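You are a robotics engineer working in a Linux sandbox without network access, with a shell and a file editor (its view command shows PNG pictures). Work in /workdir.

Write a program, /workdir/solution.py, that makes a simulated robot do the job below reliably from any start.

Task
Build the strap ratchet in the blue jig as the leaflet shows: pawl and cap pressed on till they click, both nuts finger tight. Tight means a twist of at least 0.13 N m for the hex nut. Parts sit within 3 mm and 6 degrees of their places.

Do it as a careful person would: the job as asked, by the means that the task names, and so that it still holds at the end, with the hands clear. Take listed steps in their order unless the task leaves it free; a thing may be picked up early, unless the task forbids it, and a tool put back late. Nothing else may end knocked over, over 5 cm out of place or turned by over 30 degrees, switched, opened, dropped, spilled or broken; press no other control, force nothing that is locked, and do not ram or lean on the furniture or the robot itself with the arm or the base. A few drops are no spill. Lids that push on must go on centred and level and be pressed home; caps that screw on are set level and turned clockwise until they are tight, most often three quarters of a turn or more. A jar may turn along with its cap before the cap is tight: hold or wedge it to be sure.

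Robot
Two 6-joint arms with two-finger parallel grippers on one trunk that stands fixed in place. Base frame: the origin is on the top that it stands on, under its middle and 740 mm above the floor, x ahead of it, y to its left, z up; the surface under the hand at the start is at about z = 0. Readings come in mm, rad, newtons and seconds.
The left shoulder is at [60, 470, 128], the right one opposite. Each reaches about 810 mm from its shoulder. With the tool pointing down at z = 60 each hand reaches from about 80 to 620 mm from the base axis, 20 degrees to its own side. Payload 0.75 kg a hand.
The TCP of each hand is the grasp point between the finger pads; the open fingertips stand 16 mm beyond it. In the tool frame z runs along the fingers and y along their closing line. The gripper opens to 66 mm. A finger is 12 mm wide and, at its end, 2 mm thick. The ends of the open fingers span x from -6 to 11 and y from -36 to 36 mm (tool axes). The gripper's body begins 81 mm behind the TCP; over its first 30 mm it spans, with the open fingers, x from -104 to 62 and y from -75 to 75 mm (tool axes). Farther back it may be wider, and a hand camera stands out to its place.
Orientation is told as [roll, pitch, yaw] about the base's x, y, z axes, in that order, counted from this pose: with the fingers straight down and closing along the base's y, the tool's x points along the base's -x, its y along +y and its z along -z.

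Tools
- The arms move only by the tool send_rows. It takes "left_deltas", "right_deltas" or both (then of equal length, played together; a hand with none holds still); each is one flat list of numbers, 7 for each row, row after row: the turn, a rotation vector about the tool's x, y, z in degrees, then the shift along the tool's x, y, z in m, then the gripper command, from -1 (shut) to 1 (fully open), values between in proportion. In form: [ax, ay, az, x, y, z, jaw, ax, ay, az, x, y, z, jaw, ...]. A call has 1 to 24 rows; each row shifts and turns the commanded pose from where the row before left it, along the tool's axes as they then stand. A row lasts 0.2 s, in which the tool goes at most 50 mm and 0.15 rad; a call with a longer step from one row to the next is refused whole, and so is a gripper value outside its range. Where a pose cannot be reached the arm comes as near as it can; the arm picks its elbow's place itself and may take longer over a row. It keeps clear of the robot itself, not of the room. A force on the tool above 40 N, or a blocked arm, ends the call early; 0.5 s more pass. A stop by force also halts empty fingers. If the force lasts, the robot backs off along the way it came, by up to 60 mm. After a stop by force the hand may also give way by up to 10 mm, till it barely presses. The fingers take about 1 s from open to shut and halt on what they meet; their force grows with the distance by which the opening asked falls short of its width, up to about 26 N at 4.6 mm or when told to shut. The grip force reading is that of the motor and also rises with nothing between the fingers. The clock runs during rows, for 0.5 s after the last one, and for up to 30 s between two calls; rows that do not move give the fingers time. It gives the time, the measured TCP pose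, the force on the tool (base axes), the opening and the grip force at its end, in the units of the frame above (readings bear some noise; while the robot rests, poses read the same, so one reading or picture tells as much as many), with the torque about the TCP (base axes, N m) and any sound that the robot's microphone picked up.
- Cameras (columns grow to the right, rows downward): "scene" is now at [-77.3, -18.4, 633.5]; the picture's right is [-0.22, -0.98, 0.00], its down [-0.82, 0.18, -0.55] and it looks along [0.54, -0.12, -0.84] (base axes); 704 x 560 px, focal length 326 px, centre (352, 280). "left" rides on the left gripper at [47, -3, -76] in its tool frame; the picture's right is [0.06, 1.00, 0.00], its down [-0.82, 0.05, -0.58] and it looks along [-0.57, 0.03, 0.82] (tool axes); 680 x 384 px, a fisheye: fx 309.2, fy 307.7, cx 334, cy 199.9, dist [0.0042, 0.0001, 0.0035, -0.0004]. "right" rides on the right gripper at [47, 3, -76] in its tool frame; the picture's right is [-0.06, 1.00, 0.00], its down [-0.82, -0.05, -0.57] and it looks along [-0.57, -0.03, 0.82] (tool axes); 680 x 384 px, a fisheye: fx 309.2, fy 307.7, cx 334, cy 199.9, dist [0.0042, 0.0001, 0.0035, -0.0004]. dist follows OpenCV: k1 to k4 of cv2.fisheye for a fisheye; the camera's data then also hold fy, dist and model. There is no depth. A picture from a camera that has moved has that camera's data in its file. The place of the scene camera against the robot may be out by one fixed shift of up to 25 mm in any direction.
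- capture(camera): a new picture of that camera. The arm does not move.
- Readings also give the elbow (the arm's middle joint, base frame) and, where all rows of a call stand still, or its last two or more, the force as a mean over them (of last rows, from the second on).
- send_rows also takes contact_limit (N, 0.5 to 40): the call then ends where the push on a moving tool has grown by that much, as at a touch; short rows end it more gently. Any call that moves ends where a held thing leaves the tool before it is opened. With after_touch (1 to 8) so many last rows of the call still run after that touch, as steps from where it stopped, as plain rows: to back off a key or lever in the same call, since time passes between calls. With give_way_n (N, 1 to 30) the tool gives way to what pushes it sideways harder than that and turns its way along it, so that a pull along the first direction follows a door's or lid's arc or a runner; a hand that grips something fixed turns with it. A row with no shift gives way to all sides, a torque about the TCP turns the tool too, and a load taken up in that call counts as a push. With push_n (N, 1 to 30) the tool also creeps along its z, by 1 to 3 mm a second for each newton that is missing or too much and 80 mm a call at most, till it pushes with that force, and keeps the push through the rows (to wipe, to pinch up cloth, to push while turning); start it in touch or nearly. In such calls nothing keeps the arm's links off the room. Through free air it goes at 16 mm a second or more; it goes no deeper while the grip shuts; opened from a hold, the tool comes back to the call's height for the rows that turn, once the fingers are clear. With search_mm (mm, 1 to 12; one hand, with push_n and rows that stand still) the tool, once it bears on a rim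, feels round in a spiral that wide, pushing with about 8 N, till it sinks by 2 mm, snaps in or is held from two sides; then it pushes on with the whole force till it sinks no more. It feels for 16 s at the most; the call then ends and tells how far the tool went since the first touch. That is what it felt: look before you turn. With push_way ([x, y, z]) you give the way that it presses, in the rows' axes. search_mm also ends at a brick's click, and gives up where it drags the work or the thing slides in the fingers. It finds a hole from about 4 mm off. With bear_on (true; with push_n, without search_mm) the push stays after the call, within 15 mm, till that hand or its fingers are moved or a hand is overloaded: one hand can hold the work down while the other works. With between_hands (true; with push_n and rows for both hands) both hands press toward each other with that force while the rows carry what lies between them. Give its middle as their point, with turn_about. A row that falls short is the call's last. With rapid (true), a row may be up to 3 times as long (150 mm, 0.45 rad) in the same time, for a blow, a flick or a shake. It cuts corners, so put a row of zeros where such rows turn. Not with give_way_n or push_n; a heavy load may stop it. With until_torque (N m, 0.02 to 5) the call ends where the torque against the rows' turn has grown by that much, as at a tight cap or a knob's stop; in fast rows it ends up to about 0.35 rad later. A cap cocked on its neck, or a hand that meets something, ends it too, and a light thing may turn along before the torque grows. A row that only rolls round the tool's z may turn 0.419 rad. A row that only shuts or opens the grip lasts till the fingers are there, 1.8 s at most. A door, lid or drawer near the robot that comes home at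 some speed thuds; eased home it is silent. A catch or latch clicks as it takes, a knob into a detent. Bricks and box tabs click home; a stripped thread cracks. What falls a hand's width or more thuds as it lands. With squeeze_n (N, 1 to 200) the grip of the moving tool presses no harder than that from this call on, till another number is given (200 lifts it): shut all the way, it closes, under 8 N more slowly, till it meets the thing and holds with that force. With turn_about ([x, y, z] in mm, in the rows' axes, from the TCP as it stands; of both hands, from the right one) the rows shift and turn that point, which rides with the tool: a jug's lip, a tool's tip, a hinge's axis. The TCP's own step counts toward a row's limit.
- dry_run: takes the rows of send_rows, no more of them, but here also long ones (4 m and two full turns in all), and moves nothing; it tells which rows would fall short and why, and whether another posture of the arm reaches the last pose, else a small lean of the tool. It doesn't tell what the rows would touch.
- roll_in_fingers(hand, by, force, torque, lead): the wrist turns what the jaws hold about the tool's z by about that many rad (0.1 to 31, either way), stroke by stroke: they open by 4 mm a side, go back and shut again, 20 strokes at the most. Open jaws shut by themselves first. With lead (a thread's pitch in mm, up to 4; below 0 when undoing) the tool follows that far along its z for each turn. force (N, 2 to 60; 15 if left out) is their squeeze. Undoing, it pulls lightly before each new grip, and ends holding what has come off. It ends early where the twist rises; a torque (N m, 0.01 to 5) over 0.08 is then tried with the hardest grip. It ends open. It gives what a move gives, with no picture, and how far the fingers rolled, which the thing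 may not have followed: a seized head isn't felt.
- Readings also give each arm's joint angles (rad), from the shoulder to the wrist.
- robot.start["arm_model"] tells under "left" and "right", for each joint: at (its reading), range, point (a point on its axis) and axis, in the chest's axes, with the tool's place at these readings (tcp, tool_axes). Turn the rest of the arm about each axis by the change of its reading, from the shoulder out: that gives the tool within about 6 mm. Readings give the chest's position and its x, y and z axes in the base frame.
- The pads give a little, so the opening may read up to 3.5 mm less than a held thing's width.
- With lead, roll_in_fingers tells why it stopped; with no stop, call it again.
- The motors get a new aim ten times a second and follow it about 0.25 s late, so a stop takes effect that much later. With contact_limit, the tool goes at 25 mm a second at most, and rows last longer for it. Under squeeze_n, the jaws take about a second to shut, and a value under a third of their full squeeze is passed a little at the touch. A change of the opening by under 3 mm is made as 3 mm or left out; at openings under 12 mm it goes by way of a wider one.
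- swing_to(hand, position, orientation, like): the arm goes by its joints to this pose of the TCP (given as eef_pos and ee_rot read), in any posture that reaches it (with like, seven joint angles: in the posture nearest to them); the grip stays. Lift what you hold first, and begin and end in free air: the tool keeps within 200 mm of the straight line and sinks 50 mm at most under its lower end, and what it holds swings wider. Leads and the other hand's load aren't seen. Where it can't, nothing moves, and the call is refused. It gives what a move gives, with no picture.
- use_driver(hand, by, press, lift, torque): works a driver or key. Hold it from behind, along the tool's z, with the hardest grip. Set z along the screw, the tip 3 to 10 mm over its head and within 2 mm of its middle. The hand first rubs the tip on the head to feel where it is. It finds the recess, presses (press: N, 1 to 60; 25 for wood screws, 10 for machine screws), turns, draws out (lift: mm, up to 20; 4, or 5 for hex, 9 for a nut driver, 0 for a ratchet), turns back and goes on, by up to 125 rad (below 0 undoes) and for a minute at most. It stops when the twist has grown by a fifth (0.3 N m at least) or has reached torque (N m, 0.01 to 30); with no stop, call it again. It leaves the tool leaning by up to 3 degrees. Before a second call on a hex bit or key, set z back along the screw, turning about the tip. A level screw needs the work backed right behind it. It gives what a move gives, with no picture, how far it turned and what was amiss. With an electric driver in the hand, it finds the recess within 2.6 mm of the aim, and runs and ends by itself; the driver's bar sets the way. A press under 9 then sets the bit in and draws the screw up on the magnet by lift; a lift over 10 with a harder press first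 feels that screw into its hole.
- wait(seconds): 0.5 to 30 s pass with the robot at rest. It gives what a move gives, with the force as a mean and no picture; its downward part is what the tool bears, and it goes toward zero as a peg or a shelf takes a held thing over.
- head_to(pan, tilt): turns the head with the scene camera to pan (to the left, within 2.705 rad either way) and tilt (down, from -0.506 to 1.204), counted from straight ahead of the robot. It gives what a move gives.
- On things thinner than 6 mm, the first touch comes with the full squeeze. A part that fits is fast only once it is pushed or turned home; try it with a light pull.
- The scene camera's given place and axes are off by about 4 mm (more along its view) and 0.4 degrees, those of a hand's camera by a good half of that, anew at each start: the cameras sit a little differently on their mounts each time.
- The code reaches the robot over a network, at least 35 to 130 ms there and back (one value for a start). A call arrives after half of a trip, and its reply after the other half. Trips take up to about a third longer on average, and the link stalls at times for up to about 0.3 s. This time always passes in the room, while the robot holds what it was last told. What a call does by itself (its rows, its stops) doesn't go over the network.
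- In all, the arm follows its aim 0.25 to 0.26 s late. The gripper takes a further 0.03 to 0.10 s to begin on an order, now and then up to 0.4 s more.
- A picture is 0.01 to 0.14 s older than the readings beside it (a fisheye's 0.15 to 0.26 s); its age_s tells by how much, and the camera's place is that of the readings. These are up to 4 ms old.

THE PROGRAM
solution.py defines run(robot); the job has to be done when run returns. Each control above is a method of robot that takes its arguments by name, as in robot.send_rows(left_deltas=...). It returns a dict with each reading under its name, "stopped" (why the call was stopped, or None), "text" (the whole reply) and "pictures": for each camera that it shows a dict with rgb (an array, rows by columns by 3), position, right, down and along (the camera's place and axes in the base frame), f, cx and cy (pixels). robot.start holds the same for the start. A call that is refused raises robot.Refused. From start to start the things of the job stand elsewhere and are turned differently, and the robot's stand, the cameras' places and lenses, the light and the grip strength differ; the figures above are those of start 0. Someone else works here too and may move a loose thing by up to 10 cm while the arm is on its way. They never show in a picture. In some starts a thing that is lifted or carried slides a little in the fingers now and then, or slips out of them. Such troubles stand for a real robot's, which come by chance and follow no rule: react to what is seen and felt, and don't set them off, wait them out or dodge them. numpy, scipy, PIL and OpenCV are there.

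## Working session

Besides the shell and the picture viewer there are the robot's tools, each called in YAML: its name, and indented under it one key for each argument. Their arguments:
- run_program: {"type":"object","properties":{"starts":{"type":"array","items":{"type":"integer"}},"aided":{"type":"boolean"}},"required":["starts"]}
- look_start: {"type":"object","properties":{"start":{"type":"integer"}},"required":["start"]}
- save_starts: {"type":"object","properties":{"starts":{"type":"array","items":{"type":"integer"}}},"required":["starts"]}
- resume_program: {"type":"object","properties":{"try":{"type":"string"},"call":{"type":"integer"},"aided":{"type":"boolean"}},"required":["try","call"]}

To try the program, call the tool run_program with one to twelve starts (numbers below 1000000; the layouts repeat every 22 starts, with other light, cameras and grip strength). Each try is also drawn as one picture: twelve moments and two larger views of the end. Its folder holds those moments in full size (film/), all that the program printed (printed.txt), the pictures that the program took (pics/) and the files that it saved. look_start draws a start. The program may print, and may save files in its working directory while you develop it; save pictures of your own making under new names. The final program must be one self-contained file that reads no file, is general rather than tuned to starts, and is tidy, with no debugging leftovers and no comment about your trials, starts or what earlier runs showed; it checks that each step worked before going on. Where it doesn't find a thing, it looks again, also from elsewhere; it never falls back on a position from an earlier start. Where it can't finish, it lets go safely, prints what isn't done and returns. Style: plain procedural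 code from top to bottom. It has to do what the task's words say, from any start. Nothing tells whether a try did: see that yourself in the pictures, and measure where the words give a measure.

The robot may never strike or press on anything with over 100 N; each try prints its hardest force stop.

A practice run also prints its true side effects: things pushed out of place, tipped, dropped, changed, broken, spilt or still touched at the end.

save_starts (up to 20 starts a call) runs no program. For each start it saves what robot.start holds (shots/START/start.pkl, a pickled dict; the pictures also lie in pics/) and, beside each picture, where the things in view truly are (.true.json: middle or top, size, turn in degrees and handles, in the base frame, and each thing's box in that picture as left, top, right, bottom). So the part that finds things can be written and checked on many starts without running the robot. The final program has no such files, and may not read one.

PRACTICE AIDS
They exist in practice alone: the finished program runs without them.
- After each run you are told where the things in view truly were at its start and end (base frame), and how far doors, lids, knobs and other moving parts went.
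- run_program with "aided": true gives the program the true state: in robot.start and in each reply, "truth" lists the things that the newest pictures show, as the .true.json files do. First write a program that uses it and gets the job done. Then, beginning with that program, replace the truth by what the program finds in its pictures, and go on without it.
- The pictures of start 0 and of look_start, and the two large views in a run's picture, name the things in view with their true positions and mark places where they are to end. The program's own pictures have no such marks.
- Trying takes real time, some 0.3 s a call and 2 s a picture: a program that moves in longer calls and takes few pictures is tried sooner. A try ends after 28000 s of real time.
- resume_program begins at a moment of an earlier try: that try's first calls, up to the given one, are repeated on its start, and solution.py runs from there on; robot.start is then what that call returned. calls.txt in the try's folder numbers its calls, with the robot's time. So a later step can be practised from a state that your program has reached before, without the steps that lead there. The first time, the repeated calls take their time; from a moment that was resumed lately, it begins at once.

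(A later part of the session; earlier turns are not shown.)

View /tmp/m.png

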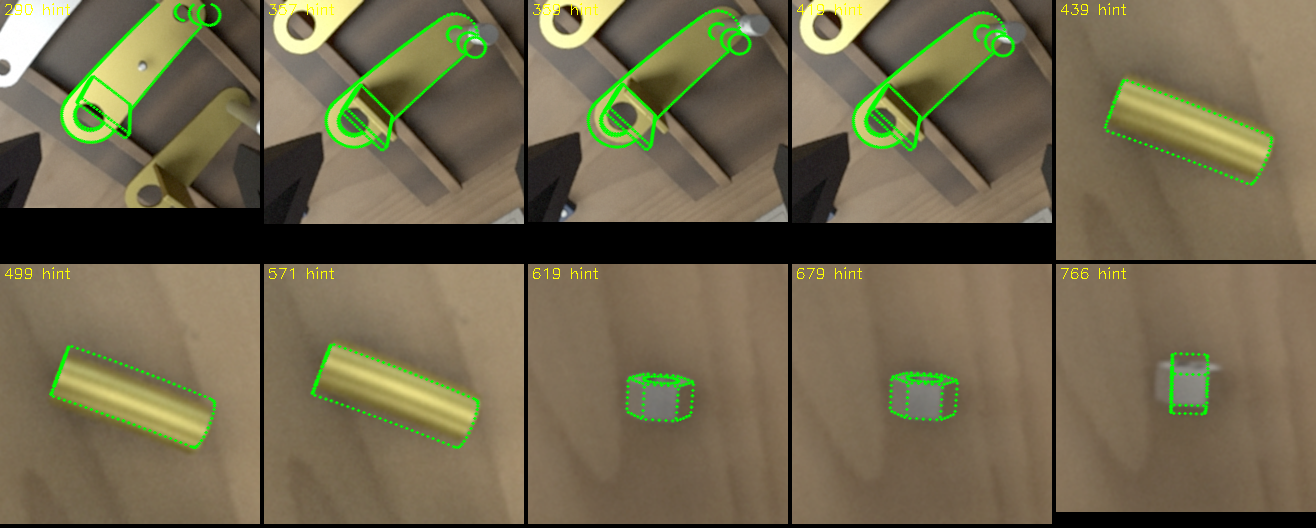

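```bash
cd /workdir && ls && wc -l src/* && cat mk.sh
```

```text
dev
last.sh
lg.sh
mk.sh
pics
runs
shots
solution.py
src
src_040
src_041
src_044
src_045
start0
trials
  335 src/a_geom.py
  128 src/b_parts.py
  285 src/c_arm.py
  206 src/d_look.py
  305 src/e_find.py
  182 src/f_plan.py
  206 src/g_hand.py
  361 src/h_steps.py
   23 src/i_run.py
   73 src/z_dev.py
 2104 total
#!/bin/bash
# usage: mk.sh trialfile  -> dev build
cd /workdir/src; cat [a-y]_*.py > /workdir/dev/core.py; cat [a-y]_*.py z_dev.py "$1" > /workdir/solution.py; python3 -c "import ast;ast.parse(open('/workdir/solution.py').read())"
```

```bash
cd /workdir && cat src/a_geom.py src/b_parts.py
```

```text
import time
from itertools import product
from types import SimpleNamespace

import cv2
import numpy as np
from scipy.optimize import least_squares
from scipy.spatial import ConvexHull
from scipy.spatial.transform import Rotation

# Lengths are in mm and angles in rad. A pose is a 4 x 4 matrix.

X, Y, Z = np.eye(3)
ANY_TURN = np.arange(24) * np.pi / 12
HALF_TURNS = (0, np.pi)


# ---------------------------------------------------------------- poses

def pose(position=(0, 0, 0), turn=(0, 0, 0)):
    """The pose with this position and this rotation (vector or matrix)."""
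    T = np.eye(4)
    turn = np.asarray(turn, float)
    T[:3, :3] = turn if turn.ndim == 2 else cv2.Rodrigues(turn)[0]
    T[:3, 3] = position
    return T


def inv(T):
    return pose(-T[:3, :3].T @ T[:3, 3], T[:3, :3].T)


def apply(T, points):
    return np.asarray(points, float) @ T[:3, :3].T + T[:3, 3]


def turn_of(T):
    return Rotation.from_matrix(T[:3, :3]).as_rotvec()


def six(T):
    """Shift and rotation vector of a pose."""
    return np.r_[T[:3, 3], turn_of(T)]


def yaw_of(T):
    return np.arctan2(T[1, 0] - T[0, 1], T[0, 0] + T[1, 1])


def wrap(angle, period=2 * np.pi):
    return (angle + period / 2) % period - period / 2


def size(v):
    return np.linalg.norm(v, axis=-1)


def unit(v):
    return v / (size(v)[..., None] + 1e-12)


def moved(T, shift):
    return pose(shift) @ T


def about(point, turn):
    """The motion that turns things round this point."""
    return pose(point, turn) @ pose(-point)


def flat(x, y, z, yaw):
    """A level pose."""
    return pose((x, y, z), yaw * Z)


def levelled(T):
    return flat(*T[:3, 3], yaw_of(T))


def tilt_of(T):
    return np.arccos(np.clip(T[2, 2], -1, 1))


def spread(shift, turn):
    """A covariance from the standard deviations of a shift and of a turn."""
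    return np.diag(np.r_[shift * np.ones(3), turn * np.ones(3)] ** 2)


def restate(covariance, T):
    """A covariance in the axes of a frame that stands at T, told in the axes in which T is given."""
    R = T[:3, :3]
    carry = np.block([[R, np.cross(T[:3, 3], R.T).T], [np.zeros((3, 3)), R]])
    return carry @ covariance @ carry.T


# ---------------------------------------------------------------- shapes

def circle(r, x=0.0, y=0.0, n=32):
    a = np.arange(n) * 2 * np.pi / n
    return np.c_[x + r * np.cos(a), y + r * np.sin(a)]


def box(x0, x1, y0, y1):
    return np.array([[x0, y0], [x1, y0], [x1, y1], [x0, y1]], float)


def link(r0, r1, length):
    """The outline round two circles on the x axis."""
    a = np.arccos((r0 - r1) / length)
    big, small = np.linspace(a, 2 * np.pi - a, 21), np.linspace(-a, a, 17)
    return np.r_[np.c_[r0 * np.cos(big), r0 * np.sin(big)],
                 np.c_[length + r1 * np.cos(small), r1 * np.sin(small)]]


def segment(r, gap, side):
    """What is left of a disc on one side of a slot along x."""
    a = np.arcsin(gap / 2 / r)
    a = np.linspace(a, np.pi - a, 13)
    return side * np.c_[r * np.cos(a), r * np.sin(a)]


def level(outline, z):
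    return np.c_[outline, np.full(len(outline), float(z))]


def hull(points, shrink=0.2):
    """The bounding planes of the convex hull, drawn in a little."""
    planes = np.unique(ConvexHull(points).equations.round(4), axis=0)
    planes[:, -1] += shrink
    return planes


def line(a, b, faces=(0, 0, 0, 0, 0, 0)):
    """Samples of an edge: point, step along it and, where it shows only as an outline, its two faces' normals."""
    n = max(1, int(size(b - a) / 2 + 0.37))
    points = a + (np.arange(n)[:, None] + 0.5) / n * (b - a)
    return np.c_[points, np.tile(np.r_[(b - a) / n, faces], (n, 1))]


def loop(points):
    return np.vstack([line(a, b) for a, b in zip(points, np.roll(points, -1, 0))])


def prism(outline, z0, z1, holes=(), top=None, ends=(0, 1)):
    """An upright solid. top: its upper outline, where that differs; ends: which of its rims show as edges."""
    rims = level(outline, z0), level(outline if top is None else top, z1)
    edges = [loop(rims[i]) for i in ends]
    normals = unit(np.cross(np.roll(rims[0], -1, 0) - rims[0], rims[1] - rims[0]))
    for a, b, m, n in zip(*rims, normals, np.roll(normals, 1, 0)):
        edges.append(line(a, b, np.r_[m, n] * (m @ n > 0.85)))
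    edges += [loop(level(hole, (z0, z1)[i])) for hole in holes for i in ends]
    corners = np.vstack(rims)
    holes = [np.insert(hull(hole, -0.2), 2, 0, axis=1) for hole in holes]
    return dict(corners=corners, planes=hull(corners), holes=holes, edges=np.vstack(edges))


def block(corners):
    """A convex solid that only hides what lies behind it."""
    corners = np.array(corners, float)
    return dict(corners=corners, planes=hull(corners), holes=[], edges=np.zeros((0, 12)))


def rod(r, z0, z1, x=0.0, y=0.0, chamfer=0.0):
    """The solids of a round pin with a chamfered tip."""
    if not chamfer:
        return [prism(circle(r, x, y), z0, z1)]
    return [prism(circle(r, x, y), z0, z1 - chamfer),
            prism(circle(r, x, y), z1 - chamfer, z1, top=circle(r - chamfer, x, y), ends=(1,))]


def shape(solids, marks=()):
    """A part: its solids, and its edges together with those of flat marks on it."""
    corners = np.vstack([solid["corners"] for solid in solids])
    return dict(solids=solids, edges=np.vstack([solid["edges"] for solid in solids] + [loop(m) for m in marks]),
                corners=corners, middle=(corners.min(0) + corners.max(0)) / 2)


def joined(things):
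    """One shape from several things, pairs of shape and pose."""
    solids, edges = [], []
    for part, T in things:
        solids += [dict(solid, corners=apply(T, solid["corners"]), planes=solid["planes"] @ inv(T),
                        holes=[hole @ inv(T) for hole in solid["holes"]]) for solid in part["solids"]]
        ways = part["edges"][:, 3:].reshape(-1, 3, 3) @ T[:3, :3].T
        edges.append(np.c_[apply(T, part["edges"][:, :3]), ways.reshape(-1, 9)])
    return dict(solids=solids, edges=np.vstack(edges), corners=np.vstack([solid["corners"] for solid in solids]))


def hidden(points, eye, things):
    """Which of the points the things, pairs of shape and pose, hide from the eye."""
    result = np.zeros(len(points), bool)
    for part, T in things:
        start = apply(inv(T), eye)
        rays = apply(inv(T), points) - start
        ways = unit(rays)
        for solid in part["solids"]:
            middle = (solid["corners"].min(0) + solid["corners"].max(0)) / 2
            near = size(np.cross(ways, middle - start)) < size(solid["corners"] - middle).max()
            near = np.flatnonzero(near & ~result)
            if not len(near):
                continue
            planes = solid["planes"]
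            rate = rays[near] @ planes[:, :3].T + 1e-12
            t = -(planes[:, :3] @ start + planes[:, 3]) / rate
            enter = np.where(rate < 0, t, 0).max(1).clip(0)
            leave = np.where(rate > 0, t, 1).min(1).clip(None, 1)
            hit = enter < leave
            for hole in solid["holes"]:
                a, b = (((start + k[:, None] * rays[near]) @ hole[:, :3].T + hole[:, 3]).max(1) < 0
                        for k in (enter, leave))
                hit &= ~(a & b)
            result[near[hit]] = True
    return result


# ---------------------------------------------------------------- pictures

# What has been worked out from the picture that was used last.
latest = {}


def camera_pose(picture):
    axes = np.array([picture["right"], picture["down"], picture["along"]], float).T
    return pose(picture["position"], Rotation.from_matrix(axes).as_matrix())


def pixels(picture, points):
    """Where points, given in the camera's axes, lie in the picture."""
    if picture.get("model") == "fisheye":
        r = np.hypot(points[..., 0], points[..., 1]) + 1e-9
        a, k = np.arctan2(r, points[..., 2]), picture["dist"]
        scale = a * (1 + a * a * (k[0] + a * a * (k[1] + a * a * (k[2] + a * a * k[3])))) / r
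    else:
        scale = 1 / np.maximum(points[..., 2], 1e-3)
    focal = [picture["f"], picture.get("fy", picture["f"])]
    return points[..., :2] * scale[..., None] * focal + [picture["cx"], picture["cy"]]


def sample(image, uv):
    """The image's values at these places; nothing outside it."""
    places = uv.reshape(-1, 2).astype(np.float32)
    count = len(places)
    places = np.r_[places, np.zeros((-count % 1024 or 1024, 2), np.float32)].reshape(-1, 1024, 2)
    values = cv2.remap(image, places, None, cv2.INTER_LINEAR)
    return values.reshape(-1, *image.shape[2:])[:count].reshape(uv.shape[:-1] + image.shape[2:])


def in_picture(picture, uv, margin=4):
    height, width = picture["rgb"].shape[:2]
    inside = (uv > margin).all(-1) & (uv[..., 0] < width - 1 - margin) & (uv[..., 1] < height - 1 - margin)
    if picture.get("model") == "fisheye":
        inside &= size(uv - [picture["cx"], picture["cy"]]) < 322
    return inside


def tones_of(picture):
    """The picture's brightness and colour as three planes, scaled by its overall brightness."""
    if latest.get("rgb") is not picture["rgb"]:
        rgb = cv2.GaussianBlur(picture["rgb"].astype(np.float32), (0, 0), 0.5)
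        red, green, blue = np.moveaxis(rgb / (np.median(rgb) + 10), -1, 0)
        tones = np.dstack([(red + green + blue) / 3, 1.2 * (red - green), 1.2 * (green - blue)])
        latest.clear()
        latest.update(rgb=picture["rgb"], tones=tones.astype(np.float32))
    return latest["tones"]


def visible_edges(picture, part, T, others):
    """Points and tangents, in the part's axes, of the edges that show when it stands at T before the camera."""
    edges = part["edges"]
    sight = apply(inv(T), np.zeros(3)) - edges[:, :3]
    edges = edges[(sight * edges[:, 6:9]).sum(1) * (sight * edges[:, 9:12]).sum(1) <= 0]
    points = apply(T, edges[:, :3])
    keep = in_picture(picture, pixels(picture, points)) & (points[:, 2] > 10)
    keep &= size(np.cross(unit(points), unit(edges[:, 3:6]) @ T[:3, :3].T)) > 0.25
    edges, points = edges[keep], points[keep]
    edges = edges[~hidden(points, np.zeros(3), [(part, T)] + list(others))]
    return edges[:, :3], edges[:, 3:6]


def project_edges(picture, T, points, tangents):
    """The edge samples' places in the picture, their normals there and their weights by length."""
    uv = pixels(picture, apply(T, points))
    along = pixels(picture, apply(T, points + 0.1 * tangents)) - uv
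    return uv, unit(along)[:, ::-1] * [1, -1], np.minimum(size(along) * 10 / 3.5, 1.2)


def edge_steps(picture, uv, normals, reach, keep=3):
    """Offsets along each normal, in pixels, and strengths of the strongest changes in the picture."""
    offsets = np.arange(-reach - 1, reach + 1.01, 0.5)
    across = uv[:, None] + offsets[:, None] * normals[:, None]
    along = (normals[:, ::-1] * [1, -1])[:, None]
    profile = sum(sample(tones_of(picture), across + k * along) for k in (-1.5, -0.5, 0.5, 1.5)) / 4
    change = size(profile[:, 3:] - profile[:, :-3])
    before, here, after = change[:, :-2], change[:, 1:-1], change[:, 2:]
    light = (profile[:, 4:-1, 0] + profile[:, 1:-4, 0]) / 2 + 0.3
    peaks = np.where((here > before) & (here >= after), here / light, 0)
    places = offsets[1:-4] + 0.75 + 0.25 * (after - before) / np.maximum(2 * here - before - after, 1e-6)
    best = np.argsort(-peaks, 1)[:, :keep]
    return np.take_along_axis(places, best, 1), np.take_along_axis(peaks, best, 1)


def edge_weight(strength):
    return np.clip((strength - 0.03) / 0.12, 0, 1) * np.clip(strength / 0.4, 0.3, 1) ** 0.5


def edge_rates(picture, T, points, normals):
    """How far each sample moves along its normal for a small shift and turn of the part in its own axes."""
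    base = pixels(picture, apply(T, points))
    rates = np.stack([((pixels(picture, apply(T, points + 0.1 * axis)) - base) * normals).sum(1) / 0.1
                      for axis in (X, Y, Z)], 1)
    return np.c_[rates, np.cross(points, rates)]


def refine(picture, part, T, others, expected, doubt, reaches=(5, 3, 2)):
    """Fits the part's edges to the picture, from T. expected, doubt: the pose known beforehand and its
    covariance in the part's axes. Returns the pose, its covariance and the share of edges that were found."""
    firm = np.linalg.inv(doubt)
    total, found = firm, 0.0
    for reach in reaches:
        points, tangents = visible_edges(picture, part, T, others)
        if len(points) < 8:
            return T, doubt, 0.0
        uv, normals, lengths = project_edges(picture, T, points, tangents)
        places, strengths = edge_steps(picture, uv, normals, reach)
        rates, weights = edge_rates(picture, T, points, normals), edge_weight(strengths)
        off, step = six(inv(expected) @ T), np.zeros(6)
        for width in np.geomspace(0.6 * reach, max(0.2 * reach, 0.5), 6):
            miss = places - (rates @ step)[:, None]
            odds = weights * np.exp(-0.5 * (miss / width) ** 2)
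            odds *= odds / (odds.sum(1, keepdims=True) + 0.05) * lengths[:, None] / width ** 2 * 0.4
            total = firm + rates.T @ (odds.sum(1)[:, None] * rates)
            step += np.linalg.solve(total, rates.T @ (odds * miss).sum(1) - firm @ (off + step))
        T = T @ pose(step[:3], step[3:])
        found = ((np.abs(miss) < 1.0) & (strengths > 0.06)).any(1) @ lengths / lengths.sum()
    return T, np.linalg.inv(total), found


# ---------------------------------------------------------------- the parts
# A part's origin is under its bore. The jig's origin is on the table under its socket, with x toward the handle end.

def jig_shape():
    solids = [prism(box(-135, 149.5, -39.7, 39.7), 0, 9.5),
              prism(circle(21), 9.5, 14.3, ends=(0,)),
              prism(circle(21), 14.3, 23.5, holes=[circle(15.35)], ends=(1,)),
              prism(box(-115.8, -84.9, -24.8, 24.8), 9.5, 32.2),
              prism(box(99.5, 129.9, -24.8, 24.8), 9.5, 24)]
    for side in (1, -1):
        solids += rod(2.8, 32.2, 39.4, -100, side * 19.2, 2) + rod(2.8, 24, 31.2, 115, side * 19.2, 2)
        solids += [prism(circle(4.8, x, side * 31), 9.5, 11.7, ends=(1,)) for x in (-125, 140)]
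    return shape(solids, [level(circle(15.35), 14.3), level(box(-77.2, -26.9, -38.1, -25.8), 10.5),
                          level(box(34.8, 84.9, -38.1, -25.8), 10.5)])


def spool_shape():
    solids = [prism(circle(15.05), 0, 9.8)]
    for side in (1, -1):
        half = segment(11.1, 5, side)
        solids += [prism(half, 9.8, 94.7, ends=(0,)), prism(half, 94.7, 98, top=segment(9.55, 8.3, side), ends=(1,))]
    return shape(solids)


def wheel_shape():
    a = np.arange(14)[:, None] * np.pi / 7 + [0, 0.022, 0.23]
    teeth = np.c_[np.cos(a.ravel()), np.sin(a.ravel())] * np.tile([24.95, 21.1, 23.45], 14)[:, None]
    return shape([prism(teeth, 0, 4, holes=[segment(11.4, 3.3, side) for side in (1, -1)])])


def stud(x, top):
    """A stud with its threaded, chamfered end."""
    return [prism(circle(5.9, x), 4, top - 17.5), prism(circle(5.8, x), top - 17.5, top - 1.6, ends=()),
            prism(circle(5.8, x), top - 1.6, top, top=circle(4.95, x), ends=(1,))]


JIG = jig_shape()
HANDLE_OUTLINE, FRAME_OUTLINE = link(20.1, 15.1, 115), link(21.05, 15.05, 100)
SHAPES = {
    "spool": spool_shape(),
    "lower handle arm": shape([prism(HANDLE_OUTLINE, 0, 4, holes=[circle(11.45)]),
                               prism(box(26.1, 61.3, -9, 9), 4, 7.4)] + stud(115, 93)),
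    "wheel": wheel_shape(),
    "lower frame plate": shape([prism(FRAME_OUTLINE, 0, 4, holes=[circle(11.45)]),
                                prism(box(22, 25.8, -16.9, 16.9), 4, 57.8)] + stud(100, 76)),
    "grip": shape([prism(circle(13.9), 0, 70, holes=[circle(6.2)])]),
    "sleeve": shape([prism(circle(9.45), 0, 54, holes=[circle(6.3)])]),
    "upper frame plate": shape([prism(FRAME_OUTLINE, 0, 4, holes=[circle(11.45), circle(6.45, 100)])]
                               + rod(3, 4, 14, 55, -4, 1.3)),
    "upper handle arm": shape([prism(HANDLE_OUTLINE, 0, 4, holes=[circle(11.45), circle(6.45, 115)])]),
    "cap": shape([prism(circle(15.35), 0, 11.1),
                  prism(circle(15.35), 11.1, 13, top=circle(6), ends=())]),
    "pawl": shape([prism(circle(8.9), 0, 12.9, holes=[circle(3.1)]),
                   prism(np.array([[0.7, -7.3], [30, -13.9], [28.2, -7.5], [5.2, 5.7]]), 0, 3.8)]),
    "nut": shape([prism(circle(11, n=6), 0, 12, holes=[circle(6)])]),
}

# A spool that has fallen over rolls till its slot is at the side, where it does not show.
LYING_SPOOL = shape([prism(circle(15.05), 0, 9.8), prism(circle(10.9), 9.8, 94.7, ends=(0,)),
                     prism(circle(10.9), 94.7, 98, top=circle(9.3), ends=(1,))])

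LEAFLET = shape([block([(x, y, z) for x in (-215, 215) for y, z in ((-108, 0), (29, 268), (97, 0))])])
BOARD = shape([prism(box(-105, 105, -125, 125), 0, 9)] + rod(15, 9, 21, -60) + rod(15, 9, 21, 40)
              + rod(4.5, 9, 27, -70, 80) + rod(4.5, 9, 27, 70, 80))
REST = shape([prism(box(-90, 90, -150, 150), 0, 8)] + [prism(box(x - 5, x + 5, -148, 148), 8, 21) for x in (-50, 51)])
POLE = shape(rod(50, 0, 22) + rod(28, 22, 700))
ARM_BASE = shape(rod(108, 0, 15) + rod(70, 15, 170))


# ---------------------------------------------------------------- the gripper, in the tool's axes

def finger_shape(side):
    blade = [(9.6, -0.5, 16.5), (-1.8, -0.5, 16.5), (9.6, 2.5, 16.5), (-1.8, 2.5, 16.5),
             (21, 3, -45), (21, 29, -45), (-19.5, 3, -45), (-19.5, 29, -45)]
    root = [(x, y, z) for x, z in ((-19.5, -45), (21, -36), (28, -44), (28, -55), (15, -81), (-35, -81))
            for y in (4, 30)]
    return shape([block(np.array(corners) * [1, side, 1]) for corners in (blade, root)])


def fingertips_shape(opening):
    outline = np.array([(13.15, 9.75, -5), (9.08, 0, 15.8), (-1.27, 0, 15.8), (-8.5, 1.5, -10)]) + opening / 2 * Y
    edges = [line(a, b) for tip in (outline, outline * [1, -1, 1]) for a, b in zip(tip, tip[1:])]
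    return dict(solids=[], edges=np.vstack(edges), corners=outline)


FINGERS = {side: finger_shape(side) for side in (1, -1)}
BODY = shape([block(list(product(x, y, z))) for x, y, z in (((-45, 62), (-75, 75), (-81, -120)),
                                                            ((-104, -45), (-35, 35), (-90, -140)),
                                                            ((34, 60), (-16, 16), (-66, -81)),
                                                            ((-40, 40), (-40, 40), (-120, -240)))])


def fingers(T, opening):
    """The two fingers, as pairs of shape and pose, of a tool at T."""
    return [(FINGERS[side], T @ pose(side * opening / 2 * Y)) for side in (1, -1)]


def skin(part, step):
    """Points all over a shape, about `step` apart."""
    points = []
    for solid in part["solids"]:
        for a, b, c in solid["corners"][ConvexHull(solid["corners"]).simplices]:
            k = np.linspace(0, 1, int(2 * max(size(a - b), size(a - c)) / step) + 2)
            points += [a + u * (b - a) + v * (c - a) for u in k for v in k if u + v < 1.001]
    points = np.array(points)
    return points[np.unique((points / step * 1.4).round(), axis=0, return_index=True)[1]]


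FINGER_SKIN, BODY_SKIN = skin(FINGERS[1], 6), skin(BODY, 16)


def gripper_points(opening):
    finger = FINGER_SKIN + opening / 2 * Y
    return np.vstack([finger, finger * [1, -1, 1], BODY_SKIN])


def clearance(points, things, enough=30.0):
    """How far the points stay from the things, pairs of shape and pose, up to `enough`."""
    for part, T in things:
        local = apply(inv(T), points)
        local = local[((local > part["corners"].min(0) - enough) & (local < part["corners"].max(0) + enough)).all(1)]
        for solid in part["solids"] if len(local) else ():
            near = ((local > solid["corners"].min(0) - enough) & (local < solid["corners"].max(0) + enough)).all(1)
            if near.any():
                enough = min(enough, (local[near] @ solid["planes"][:, :3].T + solid["planes"][:, 3]).max(1).min())
    return enough
```

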